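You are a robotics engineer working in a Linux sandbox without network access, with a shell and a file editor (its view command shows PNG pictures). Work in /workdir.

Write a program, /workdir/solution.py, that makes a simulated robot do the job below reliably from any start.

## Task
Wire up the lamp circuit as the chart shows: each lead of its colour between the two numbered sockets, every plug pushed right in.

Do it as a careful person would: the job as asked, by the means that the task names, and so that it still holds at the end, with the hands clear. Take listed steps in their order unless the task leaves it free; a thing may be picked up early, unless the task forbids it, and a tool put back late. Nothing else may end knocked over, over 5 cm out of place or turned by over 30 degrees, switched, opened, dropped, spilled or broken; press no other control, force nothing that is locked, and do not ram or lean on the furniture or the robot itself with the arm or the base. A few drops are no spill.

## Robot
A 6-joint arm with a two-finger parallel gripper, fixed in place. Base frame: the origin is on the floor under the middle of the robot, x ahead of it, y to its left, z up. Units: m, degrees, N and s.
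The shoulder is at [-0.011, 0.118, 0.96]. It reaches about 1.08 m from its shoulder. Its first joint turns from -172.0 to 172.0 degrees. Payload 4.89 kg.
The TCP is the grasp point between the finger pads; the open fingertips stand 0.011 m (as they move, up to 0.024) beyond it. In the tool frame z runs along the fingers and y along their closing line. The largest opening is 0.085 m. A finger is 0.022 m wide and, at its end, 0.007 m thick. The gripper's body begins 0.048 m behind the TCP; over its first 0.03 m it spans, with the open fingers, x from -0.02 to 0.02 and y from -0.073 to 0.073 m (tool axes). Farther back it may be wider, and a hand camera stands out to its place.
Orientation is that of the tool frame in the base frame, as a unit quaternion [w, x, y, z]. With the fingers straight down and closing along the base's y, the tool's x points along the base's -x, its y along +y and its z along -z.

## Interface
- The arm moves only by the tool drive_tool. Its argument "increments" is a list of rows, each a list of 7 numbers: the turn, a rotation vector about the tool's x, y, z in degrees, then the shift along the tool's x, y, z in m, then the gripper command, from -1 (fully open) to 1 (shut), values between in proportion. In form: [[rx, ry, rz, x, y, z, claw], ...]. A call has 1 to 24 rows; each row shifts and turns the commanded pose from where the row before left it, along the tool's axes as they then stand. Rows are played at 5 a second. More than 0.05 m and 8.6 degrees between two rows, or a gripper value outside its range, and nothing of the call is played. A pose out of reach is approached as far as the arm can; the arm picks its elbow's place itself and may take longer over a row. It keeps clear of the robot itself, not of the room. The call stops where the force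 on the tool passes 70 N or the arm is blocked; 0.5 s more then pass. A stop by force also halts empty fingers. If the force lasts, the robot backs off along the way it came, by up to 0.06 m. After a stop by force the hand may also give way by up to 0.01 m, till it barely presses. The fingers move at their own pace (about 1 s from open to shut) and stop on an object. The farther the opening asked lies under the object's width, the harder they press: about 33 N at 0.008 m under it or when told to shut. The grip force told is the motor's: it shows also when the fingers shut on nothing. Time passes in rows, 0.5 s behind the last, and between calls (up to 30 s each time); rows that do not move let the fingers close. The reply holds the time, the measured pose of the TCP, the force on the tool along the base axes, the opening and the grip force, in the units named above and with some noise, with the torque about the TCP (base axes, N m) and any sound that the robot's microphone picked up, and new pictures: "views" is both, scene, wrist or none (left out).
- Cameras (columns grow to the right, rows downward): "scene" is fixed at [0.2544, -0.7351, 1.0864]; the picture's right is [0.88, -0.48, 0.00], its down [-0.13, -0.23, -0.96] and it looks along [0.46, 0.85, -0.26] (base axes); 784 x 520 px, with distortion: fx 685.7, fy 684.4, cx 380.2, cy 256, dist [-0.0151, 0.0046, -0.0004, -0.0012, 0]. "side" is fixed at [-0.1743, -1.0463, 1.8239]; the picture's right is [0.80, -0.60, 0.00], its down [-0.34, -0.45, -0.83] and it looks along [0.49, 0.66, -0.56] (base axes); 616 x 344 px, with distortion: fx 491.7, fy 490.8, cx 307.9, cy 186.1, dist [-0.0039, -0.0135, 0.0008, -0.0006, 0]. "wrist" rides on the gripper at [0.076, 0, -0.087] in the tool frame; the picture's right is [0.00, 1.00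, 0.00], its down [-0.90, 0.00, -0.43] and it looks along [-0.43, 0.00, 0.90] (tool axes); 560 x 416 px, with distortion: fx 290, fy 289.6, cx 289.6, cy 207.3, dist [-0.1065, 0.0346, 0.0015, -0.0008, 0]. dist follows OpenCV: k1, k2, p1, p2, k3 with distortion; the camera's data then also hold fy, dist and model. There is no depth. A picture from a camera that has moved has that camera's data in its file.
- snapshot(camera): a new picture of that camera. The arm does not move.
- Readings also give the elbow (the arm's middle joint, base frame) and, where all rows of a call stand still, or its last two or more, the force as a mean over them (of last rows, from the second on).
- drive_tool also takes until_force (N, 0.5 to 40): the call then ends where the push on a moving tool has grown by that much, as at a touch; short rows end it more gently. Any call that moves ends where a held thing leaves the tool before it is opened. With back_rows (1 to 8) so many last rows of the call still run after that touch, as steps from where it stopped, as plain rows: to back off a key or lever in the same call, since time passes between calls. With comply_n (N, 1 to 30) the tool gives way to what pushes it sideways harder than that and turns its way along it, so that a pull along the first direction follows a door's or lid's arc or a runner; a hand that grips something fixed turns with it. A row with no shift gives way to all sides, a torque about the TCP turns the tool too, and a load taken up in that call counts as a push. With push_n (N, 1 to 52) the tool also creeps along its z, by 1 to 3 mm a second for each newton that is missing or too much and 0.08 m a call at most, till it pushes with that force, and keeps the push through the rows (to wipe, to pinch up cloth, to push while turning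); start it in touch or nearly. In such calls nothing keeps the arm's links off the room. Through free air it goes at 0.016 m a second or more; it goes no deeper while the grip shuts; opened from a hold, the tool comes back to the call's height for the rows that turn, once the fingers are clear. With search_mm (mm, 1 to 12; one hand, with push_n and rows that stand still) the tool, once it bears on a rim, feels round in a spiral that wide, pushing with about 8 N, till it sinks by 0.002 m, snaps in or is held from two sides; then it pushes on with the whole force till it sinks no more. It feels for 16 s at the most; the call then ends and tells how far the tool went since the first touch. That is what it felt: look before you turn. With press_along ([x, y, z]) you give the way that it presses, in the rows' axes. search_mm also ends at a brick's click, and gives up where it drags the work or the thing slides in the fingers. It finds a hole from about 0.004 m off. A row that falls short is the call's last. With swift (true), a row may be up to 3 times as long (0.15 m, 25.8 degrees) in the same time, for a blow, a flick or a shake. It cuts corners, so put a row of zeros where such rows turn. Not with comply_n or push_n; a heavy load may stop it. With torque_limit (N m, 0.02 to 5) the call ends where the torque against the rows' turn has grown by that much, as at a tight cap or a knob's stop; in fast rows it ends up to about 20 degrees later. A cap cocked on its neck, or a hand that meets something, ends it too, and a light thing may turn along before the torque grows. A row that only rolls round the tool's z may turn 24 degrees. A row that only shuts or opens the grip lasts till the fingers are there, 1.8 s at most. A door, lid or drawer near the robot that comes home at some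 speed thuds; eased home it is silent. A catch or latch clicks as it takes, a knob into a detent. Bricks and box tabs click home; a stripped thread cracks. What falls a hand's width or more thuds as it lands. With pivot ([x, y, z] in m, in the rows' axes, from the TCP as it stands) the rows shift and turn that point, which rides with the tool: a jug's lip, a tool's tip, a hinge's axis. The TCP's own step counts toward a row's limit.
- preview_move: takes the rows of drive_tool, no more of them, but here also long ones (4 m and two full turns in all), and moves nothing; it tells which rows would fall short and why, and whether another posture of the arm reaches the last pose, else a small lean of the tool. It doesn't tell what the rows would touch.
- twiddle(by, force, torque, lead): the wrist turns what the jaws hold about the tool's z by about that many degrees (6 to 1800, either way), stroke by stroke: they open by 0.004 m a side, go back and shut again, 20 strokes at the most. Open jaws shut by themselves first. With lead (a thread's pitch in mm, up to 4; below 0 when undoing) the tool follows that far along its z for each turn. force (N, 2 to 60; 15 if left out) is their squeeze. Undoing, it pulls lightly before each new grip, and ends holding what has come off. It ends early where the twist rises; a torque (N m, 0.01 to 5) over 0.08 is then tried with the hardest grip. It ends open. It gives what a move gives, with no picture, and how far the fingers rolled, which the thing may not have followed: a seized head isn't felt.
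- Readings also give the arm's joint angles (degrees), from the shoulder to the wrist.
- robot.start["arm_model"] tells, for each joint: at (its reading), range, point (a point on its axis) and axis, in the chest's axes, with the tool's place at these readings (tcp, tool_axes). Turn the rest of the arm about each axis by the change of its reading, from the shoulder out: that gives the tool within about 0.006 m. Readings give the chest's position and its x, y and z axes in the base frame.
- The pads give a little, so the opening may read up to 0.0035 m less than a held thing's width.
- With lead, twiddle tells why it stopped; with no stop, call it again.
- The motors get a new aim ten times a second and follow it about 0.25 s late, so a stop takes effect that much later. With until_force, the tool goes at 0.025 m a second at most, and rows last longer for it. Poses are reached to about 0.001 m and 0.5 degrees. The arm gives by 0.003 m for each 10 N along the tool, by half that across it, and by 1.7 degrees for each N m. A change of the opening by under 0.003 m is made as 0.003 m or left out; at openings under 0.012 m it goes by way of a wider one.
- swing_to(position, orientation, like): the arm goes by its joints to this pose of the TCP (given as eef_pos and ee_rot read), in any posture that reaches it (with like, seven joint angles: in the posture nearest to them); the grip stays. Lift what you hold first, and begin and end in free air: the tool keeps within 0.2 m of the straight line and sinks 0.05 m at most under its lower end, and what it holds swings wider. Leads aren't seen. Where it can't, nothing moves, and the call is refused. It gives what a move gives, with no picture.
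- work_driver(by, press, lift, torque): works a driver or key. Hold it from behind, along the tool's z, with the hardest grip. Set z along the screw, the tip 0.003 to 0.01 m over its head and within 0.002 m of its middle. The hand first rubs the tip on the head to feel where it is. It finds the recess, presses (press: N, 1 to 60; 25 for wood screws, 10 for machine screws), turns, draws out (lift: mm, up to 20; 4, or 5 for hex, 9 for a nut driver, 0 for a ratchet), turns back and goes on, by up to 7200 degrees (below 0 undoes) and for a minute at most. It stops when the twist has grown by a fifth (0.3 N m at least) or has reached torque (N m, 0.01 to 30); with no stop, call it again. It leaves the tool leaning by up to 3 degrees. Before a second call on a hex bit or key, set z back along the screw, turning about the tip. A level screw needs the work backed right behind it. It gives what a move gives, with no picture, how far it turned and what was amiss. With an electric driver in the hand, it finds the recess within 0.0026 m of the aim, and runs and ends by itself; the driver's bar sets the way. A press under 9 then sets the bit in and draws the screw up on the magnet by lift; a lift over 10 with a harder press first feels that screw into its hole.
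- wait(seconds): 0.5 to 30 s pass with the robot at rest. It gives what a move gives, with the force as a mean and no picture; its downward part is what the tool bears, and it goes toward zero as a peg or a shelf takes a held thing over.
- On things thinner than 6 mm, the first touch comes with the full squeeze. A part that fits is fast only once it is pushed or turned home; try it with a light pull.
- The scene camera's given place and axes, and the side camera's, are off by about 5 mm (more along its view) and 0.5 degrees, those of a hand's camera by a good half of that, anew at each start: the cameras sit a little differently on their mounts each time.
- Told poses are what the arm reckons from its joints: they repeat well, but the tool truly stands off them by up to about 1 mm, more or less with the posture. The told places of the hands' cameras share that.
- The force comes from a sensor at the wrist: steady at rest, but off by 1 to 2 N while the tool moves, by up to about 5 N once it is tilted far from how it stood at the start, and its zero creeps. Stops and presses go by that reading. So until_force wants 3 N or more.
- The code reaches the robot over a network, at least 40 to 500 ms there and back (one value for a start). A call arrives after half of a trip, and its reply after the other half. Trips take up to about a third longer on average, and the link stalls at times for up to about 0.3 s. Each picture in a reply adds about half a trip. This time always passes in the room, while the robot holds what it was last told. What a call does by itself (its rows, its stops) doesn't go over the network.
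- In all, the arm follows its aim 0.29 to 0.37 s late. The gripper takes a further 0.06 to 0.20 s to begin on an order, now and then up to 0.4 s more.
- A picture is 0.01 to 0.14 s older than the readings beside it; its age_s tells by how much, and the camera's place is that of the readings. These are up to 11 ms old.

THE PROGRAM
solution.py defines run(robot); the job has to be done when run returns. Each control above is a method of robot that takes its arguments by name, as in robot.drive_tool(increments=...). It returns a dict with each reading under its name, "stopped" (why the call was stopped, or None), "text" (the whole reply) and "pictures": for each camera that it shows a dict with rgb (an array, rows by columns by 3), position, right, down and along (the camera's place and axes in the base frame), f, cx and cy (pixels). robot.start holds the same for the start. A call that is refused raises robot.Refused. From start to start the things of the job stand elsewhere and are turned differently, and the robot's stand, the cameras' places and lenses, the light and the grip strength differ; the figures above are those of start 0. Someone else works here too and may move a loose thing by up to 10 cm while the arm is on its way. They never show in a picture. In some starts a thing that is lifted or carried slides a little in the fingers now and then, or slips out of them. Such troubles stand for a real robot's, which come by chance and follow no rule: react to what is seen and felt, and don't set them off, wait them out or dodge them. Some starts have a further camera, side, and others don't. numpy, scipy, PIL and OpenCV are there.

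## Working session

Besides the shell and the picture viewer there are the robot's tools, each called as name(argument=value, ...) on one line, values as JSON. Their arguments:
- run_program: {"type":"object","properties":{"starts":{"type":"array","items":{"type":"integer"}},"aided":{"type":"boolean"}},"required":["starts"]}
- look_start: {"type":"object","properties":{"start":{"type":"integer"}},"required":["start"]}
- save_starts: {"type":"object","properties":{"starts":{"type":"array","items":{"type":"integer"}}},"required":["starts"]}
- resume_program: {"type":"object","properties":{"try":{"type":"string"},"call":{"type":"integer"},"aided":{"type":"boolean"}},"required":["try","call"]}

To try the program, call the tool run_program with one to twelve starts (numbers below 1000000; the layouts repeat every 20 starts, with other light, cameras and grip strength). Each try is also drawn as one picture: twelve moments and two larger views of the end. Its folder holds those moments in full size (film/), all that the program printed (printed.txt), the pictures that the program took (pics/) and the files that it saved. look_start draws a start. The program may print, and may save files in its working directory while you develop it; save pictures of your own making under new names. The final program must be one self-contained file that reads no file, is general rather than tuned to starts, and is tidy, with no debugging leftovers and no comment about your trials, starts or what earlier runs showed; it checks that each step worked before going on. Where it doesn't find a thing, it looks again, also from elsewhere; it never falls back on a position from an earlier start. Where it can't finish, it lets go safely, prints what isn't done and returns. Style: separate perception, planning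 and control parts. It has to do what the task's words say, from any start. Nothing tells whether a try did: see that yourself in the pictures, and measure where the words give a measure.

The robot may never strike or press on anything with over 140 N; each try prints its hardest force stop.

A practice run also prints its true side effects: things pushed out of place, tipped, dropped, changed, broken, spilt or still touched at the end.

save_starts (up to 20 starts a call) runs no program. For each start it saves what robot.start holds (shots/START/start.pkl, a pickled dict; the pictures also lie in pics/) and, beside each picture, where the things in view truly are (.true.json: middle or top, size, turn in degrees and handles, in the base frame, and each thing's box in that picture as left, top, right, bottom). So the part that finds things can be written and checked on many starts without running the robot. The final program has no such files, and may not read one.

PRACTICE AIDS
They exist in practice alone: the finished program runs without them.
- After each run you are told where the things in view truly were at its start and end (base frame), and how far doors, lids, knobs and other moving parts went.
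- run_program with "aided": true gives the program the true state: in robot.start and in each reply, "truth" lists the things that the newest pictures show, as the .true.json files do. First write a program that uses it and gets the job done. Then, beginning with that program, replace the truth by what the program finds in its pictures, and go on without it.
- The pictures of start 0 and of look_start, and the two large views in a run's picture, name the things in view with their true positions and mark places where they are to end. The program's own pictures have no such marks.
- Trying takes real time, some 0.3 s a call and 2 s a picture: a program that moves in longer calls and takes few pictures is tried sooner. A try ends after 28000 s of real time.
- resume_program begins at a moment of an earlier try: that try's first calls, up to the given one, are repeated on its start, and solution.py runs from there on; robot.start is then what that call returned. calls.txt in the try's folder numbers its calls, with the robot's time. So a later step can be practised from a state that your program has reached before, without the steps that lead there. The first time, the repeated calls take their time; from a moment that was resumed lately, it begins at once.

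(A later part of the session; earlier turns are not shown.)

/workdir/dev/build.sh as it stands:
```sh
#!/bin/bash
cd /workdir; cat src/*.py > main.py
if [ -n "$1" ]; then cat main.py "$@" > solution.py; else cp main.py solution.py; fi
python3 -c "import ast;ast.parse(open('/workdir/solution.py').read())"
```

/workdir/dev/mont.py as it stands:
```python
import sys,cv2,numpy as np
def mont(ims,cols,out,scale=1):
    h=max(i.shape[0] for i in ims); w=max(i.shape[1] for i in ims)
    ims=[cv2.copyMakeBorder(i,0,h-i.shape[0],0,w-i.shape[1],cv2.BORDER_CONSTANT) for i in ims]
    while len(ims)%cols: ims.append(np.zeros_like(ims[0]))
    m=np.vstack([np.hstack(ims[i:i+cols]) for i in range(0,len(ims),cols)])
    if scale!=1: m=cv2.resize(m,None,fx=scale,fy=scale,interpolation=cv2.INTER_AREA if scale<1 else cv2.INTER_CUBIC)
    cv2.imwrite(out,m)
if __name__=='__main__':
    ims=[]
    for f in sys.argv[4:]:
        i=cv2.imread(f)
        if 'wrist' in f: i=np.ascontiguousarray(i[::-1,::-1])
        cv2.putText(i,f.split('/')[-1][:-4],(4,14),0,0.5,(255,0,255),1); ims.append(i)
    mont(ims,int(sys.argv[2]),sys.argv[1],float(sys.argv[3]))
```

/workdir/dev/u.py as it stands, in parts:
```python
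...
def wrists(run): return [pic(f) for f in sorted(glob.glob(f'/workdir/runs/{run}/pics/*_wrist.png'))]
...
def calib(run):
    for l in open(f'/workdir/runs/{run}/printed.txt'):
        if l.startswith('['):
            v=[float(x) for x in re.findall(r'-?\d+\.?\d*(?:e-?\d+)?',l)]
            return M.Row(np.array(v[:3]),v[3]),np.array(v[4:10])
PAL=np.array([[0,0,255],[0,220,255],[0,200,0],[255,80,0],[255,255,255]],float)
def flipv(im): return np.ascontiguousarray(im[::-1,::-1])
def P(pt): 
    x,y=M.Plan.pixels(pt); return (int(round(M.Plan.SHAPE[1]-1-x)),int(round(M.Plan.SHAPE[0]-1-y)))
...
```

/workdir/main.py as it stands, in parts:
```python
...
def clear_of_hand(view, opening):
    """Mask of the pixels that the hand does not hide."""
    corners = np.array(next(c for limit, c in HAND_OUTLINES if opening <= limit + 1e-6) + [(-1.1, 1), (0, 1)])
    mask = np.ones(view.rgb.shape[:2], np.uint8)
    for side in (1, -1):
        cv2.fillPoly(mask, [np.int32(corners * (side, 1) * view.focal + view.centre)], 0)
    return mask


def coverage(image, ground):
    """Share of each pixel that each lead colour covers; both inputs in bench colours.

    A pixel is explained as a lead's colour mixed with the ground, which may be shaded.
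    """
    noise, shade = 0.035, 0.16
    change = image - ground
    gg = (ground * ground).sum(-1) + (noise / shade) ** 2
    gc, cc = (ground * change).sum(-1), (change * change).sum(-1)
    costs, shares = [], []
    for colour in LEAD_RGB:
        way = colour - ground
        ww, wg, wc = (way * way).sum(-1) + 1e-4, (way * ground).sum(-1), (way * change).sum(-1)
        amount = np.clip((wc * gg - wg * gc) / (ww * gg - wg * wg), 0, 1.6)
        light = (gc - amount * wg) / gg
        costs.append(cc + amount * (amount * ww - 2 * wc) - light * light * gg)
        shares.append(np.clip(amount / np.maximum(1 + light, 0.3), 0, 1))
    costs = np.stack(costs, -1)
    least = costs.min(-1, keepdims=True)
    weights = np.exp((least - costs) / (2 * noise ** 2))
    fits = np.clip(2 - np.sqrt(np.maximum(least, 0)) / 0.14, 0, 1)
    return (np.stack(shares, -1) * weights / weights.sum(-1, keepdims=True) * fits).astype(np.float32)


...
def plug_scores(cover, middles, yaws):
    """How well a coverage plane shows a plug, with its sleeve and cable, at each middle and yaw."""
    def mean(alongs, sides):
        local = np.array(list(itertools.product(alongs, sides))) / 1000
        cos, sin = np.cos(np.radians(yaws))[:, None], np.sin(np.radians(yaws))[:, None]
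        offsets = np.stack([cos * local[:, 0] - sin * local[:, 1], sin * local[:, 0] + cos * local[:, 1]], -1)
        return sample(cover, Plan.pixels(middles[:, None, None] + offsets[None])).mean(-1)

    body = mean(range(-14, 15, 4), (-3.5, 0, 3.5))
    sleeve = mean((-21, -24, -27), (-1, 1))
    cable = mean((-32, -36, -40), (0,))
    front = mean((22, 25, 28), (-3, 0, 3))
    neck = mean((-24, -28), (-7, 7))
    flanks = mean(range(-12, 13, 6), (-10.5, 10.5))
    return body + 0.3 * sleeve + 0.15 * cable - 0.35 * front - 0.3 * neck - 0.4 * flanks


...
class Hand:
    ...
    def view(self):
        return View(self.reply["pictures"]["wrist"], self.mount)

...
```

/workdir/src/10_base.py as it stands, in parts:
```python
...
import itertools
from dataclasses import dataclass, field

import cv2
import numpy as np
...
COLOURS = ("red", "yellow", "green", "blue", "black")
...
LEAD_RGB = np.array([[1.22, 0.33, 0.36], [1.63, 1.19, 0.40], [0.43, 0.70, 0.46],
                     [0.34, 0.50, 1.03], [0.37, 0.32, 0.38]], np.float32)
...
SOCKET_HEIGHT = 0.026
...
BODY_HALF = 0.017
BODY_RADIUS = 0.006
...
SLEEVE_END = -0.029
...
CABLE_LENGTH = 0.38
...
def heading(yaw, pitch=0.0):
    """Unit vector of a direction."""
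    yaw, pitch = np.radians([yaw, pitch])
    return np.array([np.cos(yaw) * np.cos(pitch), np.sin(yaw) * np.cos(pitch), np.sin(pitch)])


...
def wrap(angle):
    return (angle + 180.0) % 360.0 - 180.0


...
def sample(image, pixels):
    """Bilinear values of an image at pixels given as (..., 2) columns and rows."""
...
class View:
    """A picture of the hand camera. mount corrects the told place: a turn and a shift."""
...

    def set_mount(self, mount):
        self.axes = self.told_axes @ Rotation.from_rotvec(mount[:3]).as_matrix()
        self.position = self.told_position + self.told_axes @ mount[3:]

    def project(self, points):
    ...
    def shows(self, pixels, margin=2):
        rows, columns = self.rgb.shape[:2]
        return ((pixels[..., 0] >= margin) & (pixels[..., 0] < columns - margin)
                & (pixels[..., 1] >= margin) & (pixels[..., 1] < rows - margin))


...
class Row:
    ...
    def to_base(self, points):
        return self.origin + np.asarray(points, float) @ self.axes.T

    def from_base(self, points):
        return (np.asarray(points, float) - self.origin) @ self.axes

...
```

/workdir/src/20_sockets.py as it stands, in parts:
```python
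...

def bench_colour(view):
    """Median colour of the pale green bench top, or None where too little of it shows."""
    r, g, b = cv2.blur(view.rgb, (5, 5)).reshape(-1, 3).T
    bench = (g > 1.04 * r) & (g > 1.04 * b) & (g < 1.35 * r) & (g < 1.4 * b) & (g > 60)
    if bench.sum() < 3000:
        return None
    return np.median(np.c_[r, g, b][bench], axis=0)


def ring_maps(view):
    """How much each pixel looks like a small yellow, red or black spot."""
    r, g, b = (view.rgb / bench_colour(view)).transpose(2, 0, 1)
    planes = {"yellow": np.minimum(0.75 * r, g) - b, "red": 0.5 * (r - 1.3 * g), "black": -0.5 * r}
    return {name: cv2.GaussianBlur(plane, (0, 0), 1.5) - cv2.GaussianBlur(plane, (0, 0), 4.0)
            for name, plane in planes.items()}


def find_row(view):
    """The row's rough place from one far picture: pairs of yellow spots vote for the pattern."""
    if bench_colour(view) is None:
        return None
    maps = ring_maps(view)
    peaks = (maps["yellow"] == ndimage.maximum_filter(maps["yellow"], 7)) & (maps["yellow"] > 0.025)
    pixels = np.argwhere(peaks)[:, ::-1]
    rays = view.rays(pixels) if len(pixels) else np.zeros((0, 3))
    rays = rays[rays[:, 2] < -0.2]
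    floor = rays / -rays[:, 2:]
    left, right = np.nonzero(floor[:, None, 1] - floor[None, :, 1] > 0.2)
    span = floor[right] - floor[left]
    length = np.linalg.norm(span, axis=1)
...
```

View /workdir/v/a.png

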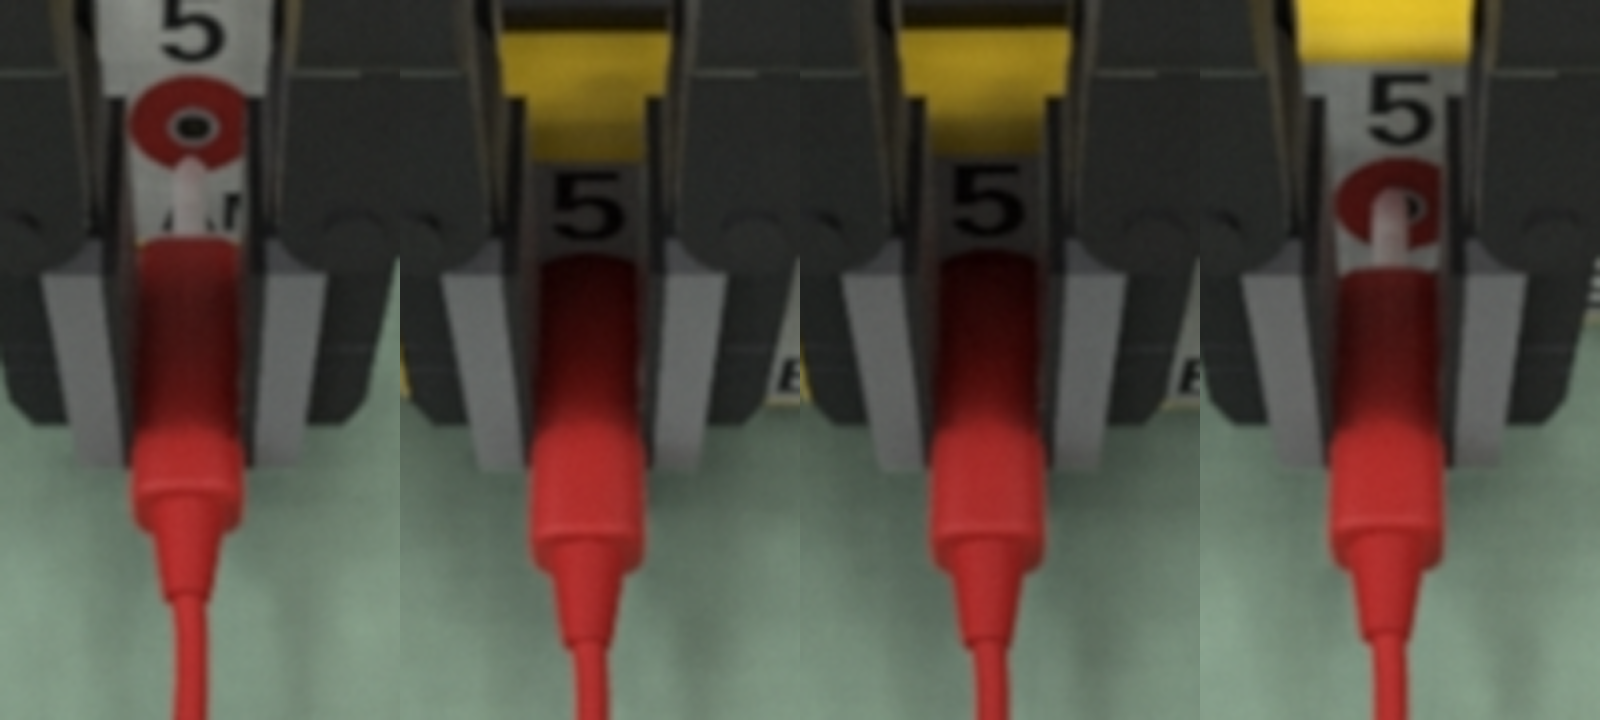

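```bash
cd /workdir; cat > src/30_leads.py <<'EOF'

# ======================================================================== perception: leads

# What the hand hides of the picture: (largest opening, corners of one half in focal lengths).
HAND_OUTLINES = (
    (0.030, [(0.0, 0.55), (-0.04, 0.55), (-0.04, 0.04), (-0.25, 0.04), (-0.34, 0.24), (-0.48, 0.26), (-1.1, 0.74)]),
    (0.085, [(0.0, 0.55), (-0.36, 0.55), (-0.30, 0.30), (-0.31, 0.10), (-0.47, 0.10), (-0.62, 0.34),
             (-0.90, 0.36), (-1.1, 0.52)]),
)


def clear_of_hand(view, opening):
    """Mask of the pixels that the hand does not hide."""
    mask = np.ones(view.rgb.shape[:2], np.uint8)
    if opening is not None:
        corners = np.array(next(c for limit, c in HAND_OUTLINES if opening <= limit) + [(-1.1, 1), (0, 1)])
        for side in (1, -1):
            cv2.fillPoly(mask, [np.int32(corners * (side, 1) * view.focal + view.centre)], 0)
    return mask


def coverage(image, ground, shade=0.16):
    """Share of each pixel that each lead colour covers; both inputs in bench colours.

    A pixel is explained as a lead's colour mixed with the ground, in somewhat more or less light.
    """
    noise = 0.035
    change = image - ground
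    gg = (ground * ground).sum(-1) + (noise / shade) ** 2
    gc, cc = (ground * change).sum(-1), (change * change).sum(-1)
    costs, shares = [], []
    for colour in LEAD_RGB:
        way = colour - ground
        ww, wg, wc = (way * way).sum(-1) + 1e-4, (way * ground).sum(-1), (way * change).sum(-1)
        amount = np.clip((wc * gg - wg * gc) / (ww * gg - wg * wg), 0, 1.6)
        light = (gc - amount * wg) / gg
        costs.append(cc + amount * (amount * ww - 2 * wc) - light * light * gg)
        shares.append(np.clip(amount / np.maximum(1 + light, 0.3), 0, 1))
    costs = np.stack(costs, -1)
    least = costs.min(-1, keepdims=True)
    weights = np.exp((least - costs) / (2 * noise ** 2))
    fits = np.clip(2 - np.sqrt(np.maximum(least, 0)) / 0.14, 0, 1)
    return (np.stack(shares, -1) * weights / weights.sum(-1, keepdims=True) * fits).astype(np.float32)


@dataclass
class Grid:
    """Square cells over a level patch, in the row's frame."""
    corner: np.ndarray
    shape: tuple
    cell: float = 0.001
    height: float = BODY_RADIUS

    @classmethod
    def around(cls, point, reach, cell=0.001, height=BODY_RADIUS):
        count = 2 * int(reach / cell)
        return cls(np.asarray(point)[:2] - reach, (count, count), cell, height)

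    @property
    def points(self):
        return np.stack(np.mgrid[:self.shape[0], :self.shape[1]], -1) * self.cell + self.corner

    def pixels(self, points):
        return ((np.asarray(points)[..., :2] - self.corner) / self.cell)[..., ::-1]

    def read(self, image, points):
        return sample(image, self.pixels(points))

    def draw(self, image, points, width, value=1):
        line = np.int32(np.round(self.pixels(points) * 8))
        cv2.polylines(image, [line], False, value, max(1, int(round(width / self.cell))), shift=3)


WHOLE_BENCH = Grid(np.array([-0.44, -0.62]), (460, 1240))


class Sheet:
    """One picture laid flat on a grid, with the coverage of each lead colour."""

    def __init__(self, view, row, grid, opening):
        self.grid, self.eye = grid, row.from_base(view.position)
        cells = np.dstack([grid.points, np.full(grid.shape, grid.height)])
        pixels = view.project(row.to_base(cells)).astype(np.float32)
        clear = cv2.remap(clear_of_hand(view, opening), pixels, None, cv2.INTER_NEAREST)
        self.seen = (clear > 0) & view.shows(pixels, 1)
        flat = cv2.remap(view.rgb, pixels, None, cv2.INTER_LINEAR, borderMode=cv2.BORDER_REPLICATE)
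        self.image = (flat / view.tint).astype(np.float32)
        self.ground = self._ground()
        self.cover = coverage(self.image, self.ground) * self.seen[..., None]

    def _ground(self):
        """The picture without the leads: bench where bench lies all round, else the local median."""
        small, seen = self.image[::2, ::2], self.seen[::2, ::2]
        if seen.any():
            small = small[tuple(ndimage.distance_transform_edt(~seen, return_distances=False, return_indices=True))]
        small = cv2.blur(small, (2, 2))
        median = cv2.medianBlur(np.uint8(np.clip(small * 128, 0, 255)), 25).astype(np.float32) / 128
        level = np.maximum(small.mean(-1), 0.01)
        bench = np.float32((np.abs(small / level[..., None] - 1).max(-1) < 0.07) & (level > 0.72) & seen)
        weight = cv2.GaussianBlur(bench, (0, 0), 6)[..., None]
        near = cv2.GaussianBlur(small * bench[..., None], (0, 0), 6) / np.maximum(weight, 1e-3)
        inside = cv2.morphologyEx(bench, cv2.MORPH_CLOSE, np.ones((25, 25)))[..., None] > 0
        return cv2.resize(np.where(inside & (weight > 0.02), near, median), self.grid.shape[::-1])

    def flatten(self, points):
        """Where points above or below the grid's level show on it."""
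        rays = np.asarray(points) - self.eye
        return self.eye[:2] + rays[..., :2] * ((self.grid.height - self.eye[2]) / rays[..., 2:])


class Mosaic:
    """Sheets joined: each spot is taken from the nearest camera that saw it."""

    def __init__(self, sheets, favourite=None):
        self.sheets, self.grid = sheets, sheets[0].grid
        cells = self.grid.points
        distances = [np.where(s.seen, np.linalg.norm(cells - s.eye[:2], axis=-1) * (0.4 if s is favourite else 1), 9)
                     for s in sheets]
        self.source = np.argmin(distances, axis=0)
        self.seen = np.any([s.seen for s in sheets], axis=0)
        self.cover, ground = sheets[0].cover.copy(), sheets[0].ground.copy()
        for k, sheet in enumerate(sheets[1:], 1):
            own = self.source == k
            self.cover[own], ground[own] = sheet.cover[own], sheet.ground[own]
        self.top = self.seen & (ground[..., 1] > 0.66)

    def sheet_at(self, point):
        column, line = np.clip(self.grid.pixels(point), 0, np.array(self.grid.shape[::-1]) - 1).astype(int)
        return self.sheets[self.source[line, column]]


@dataclass(eq=False)
class Plug:
    """A plug in the row's frame: the middle of its body, the way its pin points, its socket if in one."""
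    colour: str
    middle: np.ndarray
    yaw: float
    pitch: float = 0.0
    score: float = 0.0
    socket: int = None

    @classmethod
    def seated(cls, colour, row, socket):
        return cls(colour, np.array([-BODY_HALF, row.offsets[socket], SOCKET_HEIGHT]), 0.0, score=1.3, socket=socket)

    @property
    def axes(self):
        return Rotation.from_euler("ZY", [self.yaw, -self.pitch], degrees=True).as_matrix()

    def point(self, along):
        return self.middle + np.multiply.outer(along, heading(self.yaw, self.pitch))


def plug_scores(grid, cover, middles, yaws):
    """How well a coverage plane shows a plug, with its sleeve and cable, at each middle and yaw."""
    cos, sin = np.cos(np.radians(yaws))[:, None], np.sin(np.radians(yaws))[:, None]

    def mean(alongs, sides):
        along, side = np.array(list(itertools.product(alongs, sides))).T / 1000
        offsets = np.stack([cos * along - sin * side, sin * along + cos * side], -1)
        return grid.read(cover, middles[:, None, None] + offsets[None]).mean(-1)

    body = mean(range(-15, 16, 5), (-4.5, 0, 4.5))
    sleeve = mean((-21, -24, -27), (-1.5, 1.5))
    cable = mean((-32, -36, -40), (0,))
    front = mean((21, 24, 27), (-3, 0, 3))
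    neck = mean((-23, -27), (-6.5, 6.5))
    flanks = mean(range(-14, 15, 7), (-9.5, 9.5))
    return body + 0.3 * sleeve + 0.15 * cable - 0.35 * front - 0.3 * neck - 0.4 * flanks


def find_plugs(mosaic, colour, seated=(), least=0.7):
    """Loose plugs of one colour, best first; each one found is wiped out before the next is sought."""
    grid = mosaic.grid
    whole = mosaic.cover[..., COLOURS.index(colour)] * mosaic.top
    for plug in seated:
        if plug.colour == colour:
            for sheet in mosaic.sheets:
                wiped = np.ones(grid.shape, np.uint8)
                grid.draw(wiped, sheet.flatten(plug.point([BODY_HALF, -BODY_HALF - 0.004])), 0.017, 0)
                whole *= wiped | (mosaic.source != mosaic.sheets.index(sheet))
    cover = whole.copy()
    middles = grid.points[::2, ::2][cv2.blur(cover, (7, 7))[::2, ::2] > 0.6]
    middles = middles[middles[:, 0] < -0.006]
    if not len(middles):
        return []
    yaws = np.arange(-180, 180, 7.5)
    scores = plug_scores(grid, whole, middles, yaws)
    plugs = []
    while len(plugs) < 8 and scores.max() > least - 0.1:
        k, j = np.unravel_index(np.argmax(scores), scores.shape)
        near = middles[k] + np.mgrid[-2:3, -2:3].reshape(2, -1).T * grid.cell
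        turns = yaws[j] + np.arange(-6, 7, 2)
        fine = np.minimum(plug_scores(grid, whole, near, turns), plug_scores(grid, cover, near, turns))
        k, j = np.unravel_index(np.argmax(fine), fine.shape)
        plug = Plug(colour, np.r_[near[k], BODY_RADIUS], float(wrap(turns[j])), score=float(fine.max()))
        if plug.score > least:
            plugs.append(plug)
        grid.draw(cover, plug.point([-0.013, 0.013]), 0.013, 0)
        close = np.linalg.norm(middles - plug.middle[:2], axis=1)
        scores[close < 0.008] = -1
        again = (close >= 0.008) & (close < 0.045)
        if again.any():
            scores[again] = np.minimum(scores[again], plug_scores(grid, cover, middles[again], yaws))
    return plugs


CABLE_STEP = 0.005


def cable_evidence(mosaic, colour):
    """Per cell: above zero where this colour's cable shows, about zero where it could be hidden."""
    k = COLOURS.index(colour)
    own = mosaic.cover[..., k]
    ridge = own - cv2.morphologyEx(own, cv2.MORPH_OPEN, np.ones((19, 19)))
    evidence = np.clip((ridge - 0.3) / 0.35, -0.8, 0.8) + 0.2 * ridge
    others = cv2.dilate(mosaic.cover.sum(-1) - own, np.ones((3, 3))) > 0.4
    return np.where(others | ~mosaic.top, np.clip(evidence, -0.1, np.where(mosaic.top, 1, 0.5)), evidence).astype(np.float32)


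def trace_cable(grid, evidence, start, yaw, ends):
    """Follow a cable by a beam search. Gives the best path, and the best (score, path) to each end.

    start and ends are where sleeves end; each end is a point with the yaw of its plug.
    """
    turns = np.radians([0, 4, -4, 9, -9, 16, -16, 25, -25, 36, -36])
    spots = start + np.outer([-0.002, 0, 0.002], heading(yaw + 90)[:2])
    ways, scores = np.full(3, np.radians(yaw + 180)), np.zeros(3)
    history, reached = [(spots, np.zeros(3, int))], {}

    def path(index):
        points = []
        for places, parents in history[::-1]:
            points.append(places[index])
            index = parents[index]
        return np.array(points[::-1])

    longest = None
    for count in range(1, int(1.15 * CABLE_LENGTH / CABLE_STEP)):
        parents = np.repeat(np.arange(len(spots)), len(turns))
        turn = np.tile(turns, len(spots))
        ways = ways[parents] + turn
        step = CABLE_STEP * np.c_[np.cos(ways), np.sin(ways)]
        spots = spots[parents] + step
        scores = (scores[parents] + (grid.read(evidence, spots) + grid.read(evidence, spots - step / 2)) / 2
                  - 2.2 * turn ** 2)
        order = np.argsort(-scores)
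        keys = np.round(spots[order] / 0.002) @ [1, 2000] + 1e7 * np.round(ways[order] / 0.15)
        keep = order[np.sort(np.unique(keys, return_index=True)[1])[:700]]
        spots, ways, scores = spots[keep], ways[keep], scores[keep]
        history.append((spots, parents[keep]))
        length = count * CABLE_STEP
        if length <= 0.15:
            longest = (scores[0] / count, path(0))
        for name, (point, end_yaw) in ends.items():
            miss, slant = np.linalg.norm(spots - point, axis=1), 1 - np.cos(ways - np.radians(end_yaw))
            rated = ((scores - 500 * miss - 8 * slant) / count - 3 * max(0, abs(length / CABLE_LENGTH - 1) - 0.06))
            rated[miss > 0.012] = -9
            k = int(np.argmax(rated))
            if rated[k] > reached.get(name, (-1,))[0]:
                reached[name] = (rated[k], path(k))
    return longest, reached


@dataclass(eq=False)
class Lead:
    """The plugs of one lead that were found, and its cable from the first of them on."""
    plugs: tuple
    cable: np.ndarray
    score: float

    def cable_from(self, plug):
        return self.cable if plug is self.plugs[0] else self.cable[::-1]


def find_leads(mosaic, colour, seated, count):
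    """Up to count unfinished leads of a colour. seated holds the plugs of those that are half done."""
    plugs = [p for p in seated if p.colour == colour and p.score > 0] + find_plugs(mosaic, colour, seated)
    options, common = [], cable_evidence(mosaic, colour)
    for plug in plugs:
        sheet, evidence = mosaic.sheet_at(plug.middle), common
        if plug.socket is not None:
            evidence = cable_evidence(Mosaic(mosaic.sheets, sheet), colour)
        ends = {other: (other.point(SLEEVE_END)[:2], other.yaw)
                for other in plugs if other is not plug and other.socket is None}
        (quality, stub), reached = trace_cable(mosaic.grid, evidence, sheet.flatten(plug.point(SLEEVE_END)),
                                               plug.yaw, ends)
        if plug.socket is not None or (quality > 0.2 and plug.score > 0.9):
            options.append(Lead((plug,), stub, 0.25 * quality + 0.2 * plug.score + (plug.socket is not None)))
        options += [Lead((plug, other), cable, 1.5 * score + 0.3 * (plug.score + other.score) + (plug.socket is not None))
                    for other, (score, cable) in reached.items() if score > 0.15]
    best, best_score = [], 0
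    for size in range(1, count + 1):
        for choice in itertools.combinations(options, size):
            used = [plug for lead in choice for plug in lead.plugs]
            score = sum(lead.score for lead in choice)
            if len(set(used)) == len(used) and score > best_score:
                best, best_score = list(choice), score
    return best


def outline_distance(sheet, plug, points):
    """Signed distance from points of a sheet to the plug's body and sleeve as that camera sees them."""
    angles = np.radians(np.arange(22.5, 360, 45))
    rim = np.c_[np.zeros(8), np.cos(angles), np.sin(angles)] / np.cos(angles[0])
    distances = []
    for part in (((BODY_HALF, BODY_RADIUS), (-BODY_HALF, BODY_RADIUS)), ((-BODY_HALF, 0.0038), (SLEEVE_END, 0.0026))):
        corners = sheet.flatten(plug.middle + np.vstack([rim * r + [x, 0, 0] for x, r in part]) @ plug.axes.T)
        hull = corners[cv2.convexHull(np.float32(corners * 1000), returnPoints=False)[:, 0]]
        edges = np.roll(hull, -1, axis=0) - hull
        normals = edges[:, ::-1] * (1, -1) / np.maximum(np.linalg.norm(edges, axis=1, keepdims=True), 1e-9)
        distances.append((points @ normals.T - (hull * normals).sum(1)).max(1))
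    return np.minimum(*distances)


def fit_plug(sheets, plug, spread, weights=None, swell=(0.0, 0.0006)):
    """Refine a plug's pose from its outline. Gives the plug, the misfit and the outline's swell.

    spread tells how far off the guess may be: along, sideways, up, yaw, pitch. swell is how much
    larger than life the outline shows, as (guess, spread).
    """
    k = COLOURS.index(plug.colour)
    scale = np.r_[spread, swell[1]]

    def posed(values):
        shift = values * scale
        return Plug(plug.colour, plug.middle + plug.axes @ shift[:3], plug.yaw + shift[3], plug.pitch + shift[4],
                    plug.score, plug.socket), swell[0] + shift[5]

    def errors(values, bands, soft):
        trial, extra = posed(values)
        parts = [weight * (1 / (1 + np.exp((outline_distance(sheet, trial, points) - extra) / soft)) - shown)
                 for sheet, points, shown, weight in bands]
        return np.r_[np.concatenate(parts) / 0.25, values]

    values = np.zeros(6)
    for width, soft in ((0.006, 0.0012), (0.003, 0.0006), (0.002, 0.0004)):
        trial, bands = posed(values)[0], []
        for n, sheet in enumerate(sheets):
            points = sheet.grid.points.reshape(-1, 2)
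            near = np.flatnonzero(np.linalg.norm(points - sheet.flatten(trial.middle), axis=1) < 0.045)
            own = sheet.cover[..., k]
            weight = sheet.seen * np.clip(1 - 2 * (sheet.cover.sum(-1) - own), 0, 1) * (1 if weights is None else weights[n])
            behind = (points[near] - sheet.flatten(trial.point(SLEEVE_END + 0.001))) @ heading(trial.yaw)[:2] < 0
            near = near[(np.abs(outline_distance(sheet, trial, points[near])) < width) & ~behind]
            blurred = cv2.GaussianBlur(own, (0, 0), max(soft - 0.0004, 1e-4) * 1.7 / sheet.grid.cell)
            bands.append((sheet, points[near], blurred.ravel()[near], weight.ravel()[near]))
        fit = least_squares(errors, values, args=(bands, soft), loss="soft_l1", diff_step=None, x_scale=0.2, max_nfev=15)
        values = fit.x
    used = sum(float((weight ** 2).sum()) for *_, weight in bands)
    misfit = 0.25 * np.sqrt((fit.fun[:-6] ** 2).sum() / used) if used > 60 else 1.0
    fitted, extra = posed(values)
    return fitted, float(misfit), float(extra)

EOF
python3 - <<'EOF'
p='/workdir/src/20_sockets.py'; s=open(p).read()
a=s.index('def bench_colour'); b=s.index('def ring_maps')
s=s[:a]+s[b:]
s=s.replace("view.rgb / bench_colour(view)","view.rgb / view.tint").replace("""    if bench_colour(view) is None:
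        return None
""","")
open(p,'w').write(s)
p='/workdir/src/10_base.py'; s=open(p).read()
s=s.replace('''    def set_mount(self, mount):''','''    @cached_property
    def tint(self):
        """Median colour of the pale green bench top; where too little of it shows, an estimate."""
        pixels = cv2.blur(self.rgb, (5, 5)).reshape(-1, 3)
        r, g, b = pixels.T
        bench = (g > 1.04 * r) & (g > 1.04 * b) & (g < 1.35 * r) & (g < 1.4 * b) & (g > 70)
        if bench.sum() < 3000:
            return max(np.percentile(g, 70), 1.0) * np.array([0.88, 1.0, 0.86])
        return np.median(pixels[bench], axis=0)

    def set_mount(self, mount):''')
s=s.replace("from dataclasses import dataclass, field\n","from dataclasses import dataclass, field\nfrom functools import cached_property\n")
open(p,'w').write(s)
p='/workdir/dev/u.py'; s=open(p).read()
s=s[:s.index('def P(pt)')]+'''
def draw(b,plugs=(),paths=(),photo=False,zoom=1):
    g=b.grid
    def P(pt):
        x,y=g.pixels(pt); return (int(round((g.shape[1]-0.5-x)*zoom)),int(round((g.shape[0]-0.5-y)*zoom)))
    if photo:
        im=sum(p.image*(b.source==k)[...,None]*p.seen[...,None] for k,p in enumerate(b.sheets))[...,::-1]*np.array([135,160,138])
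    else:
        im=b.cover@PAL+(~b.seen)[...,None]*np.array([60,0,60])+(b.seen&~b.top)[...,None]*np.array([40,40,0])
    im=flipv(np.uint8(np.clip(im,0,255)))
    if zoom!=1: im=cv2.resize(im,None,fx=zoom,fy=zoom,interpolation=cv2.INTER_CUBIC if zoom>1 else cv2.INTER_AREA)
    for p in plugs:
        cv2.arrowedLine(im,P(p.point(-0.017)),P(p.point(0.033)),(255,0,255),1,tipLength=0.2)
        cv2.putText(im,f'{p.score:.2f}',P(p.point(0.04)),0,0.35,(255,255,0),1)
    for path in paths:
        for q in path[::2]: cv2.circle(im,P(q),1,(255,0,255),-1)
    return im
'''
open(p,'w').write(s)
EOF
dev/build.sh
cat > dev/m3.py <<'EOF'
from u import *
ims=[]
for s in [1,2,3,4,10,14,15,16]:
    run=f'006_start{s}'; row,mount=calib(run); t=time.time()
    b=M.Mosaic([M.Sheet(M.View(p,mount),row,M.WHOLE_BENCH,0.085) for p in wrists(run)[-3:]]); t1=time.time()
    leads=[l for c,n in zip(M.COLOURS,(2,2,1,1,1)) for l in M.find_leads(b,c,[],n)]
    print(s,round(t1-t,2),round(time.time()-t1,2),[(l.plugs[0].colour[:3],len(l.plugs),round(float(l.score),2),len(l.cable)*5-5) for l in leads])
    ims.append(draw(b,[p for l in leads for p in l.plugs],[l.cable for l in leads]))
mont([ims[0],ims[5],ims[7]],1,'/workdir/v/a.png')
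EOF
python3 dev/m3.py
```

```text
1 1.67 4.57 [('red', 2, 2.11, 400), ('red', 2, 2.07, 405), ('yel', 2, 2.05, 400), ('yel', 2, 1.75, 400), ('gre', 2, 2.18, 400), ('blu', 2, 2.02, 395), ('bla', 2, 2.15, 400)]
2 1.7 4.62 [('red', 2, 2.02, 400), ('red', 2, 2.13, 400), ('yel', 2, 1.83, 390), ('yel', 2, 2.0, 400), ('gre', 2, 2.05, 400), ('blu', 2, 2.12, 395), ('bla', 2, 2.18, 405)]
3 1.27 4.13 [('red', 2, 2.15, 400), ('red', 2, 2.21, 400), ('yel', 2, 2.1, 400), ('yel', 2, 2.09, 400), ('gre', 2, 2.21, 395), ('blu', 2, 2.2, 400), ('bla', 2, 2.25, 400)]
4 1.35 3.82 [('red', 2, 1.99, 400), ('red', 2, 2.08, 400), ('yel', 2, 1.9, 400), ('yel', 2, 2.0, 405), ('gre', 2, 1.97, 400), ('blu', 2, 2.06, 395), ('bla', 2, 2.16, 400)]
10 1.33 3.78 [('red', 2, 2.18, 400), ('red', 2, 2.12, 405), ('yel', 2, 2.01, 400), ('yel', 2, 2.1, 400), ('gre', 2, 2.1, 400), ('blu', 2, 2.15, 400), ('bla', 2, 2.26, 400)]
14 1.18 3.56 [('red', 2, 2.09, 405), ('red', 2, 1.94, 400), ('yel', 2, 2.07, 400), ('yel', 2, 2.07, 400), ('gre', 2, 2.01, 400), ('blu', 2, 1.91, 395), ('bla', 1, 0.49, 150)]
15 1.32 4.06 [('red', 2, 2.15, 405), ('red', 2, 2.12, 400), ('yel', 2, 2.07, 400), ('yel', 2, 2.07, 405), ('gre', 2, 2.21, 400), ('blu', 2, 2.16, 400), ('bla', 2, 2.02, 400)]
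16 1.45 4.23 [('red', 2, 2.14, 400), ('red', 2, 2.13, 405), ('yel', 1, 0.47, 150), ('yel', 2, 2.0, 405), ('gre', 2, 2.18, 400), ('blu', 2, 2.11, 400), ('bla', 2, 2.17, 400)]
```

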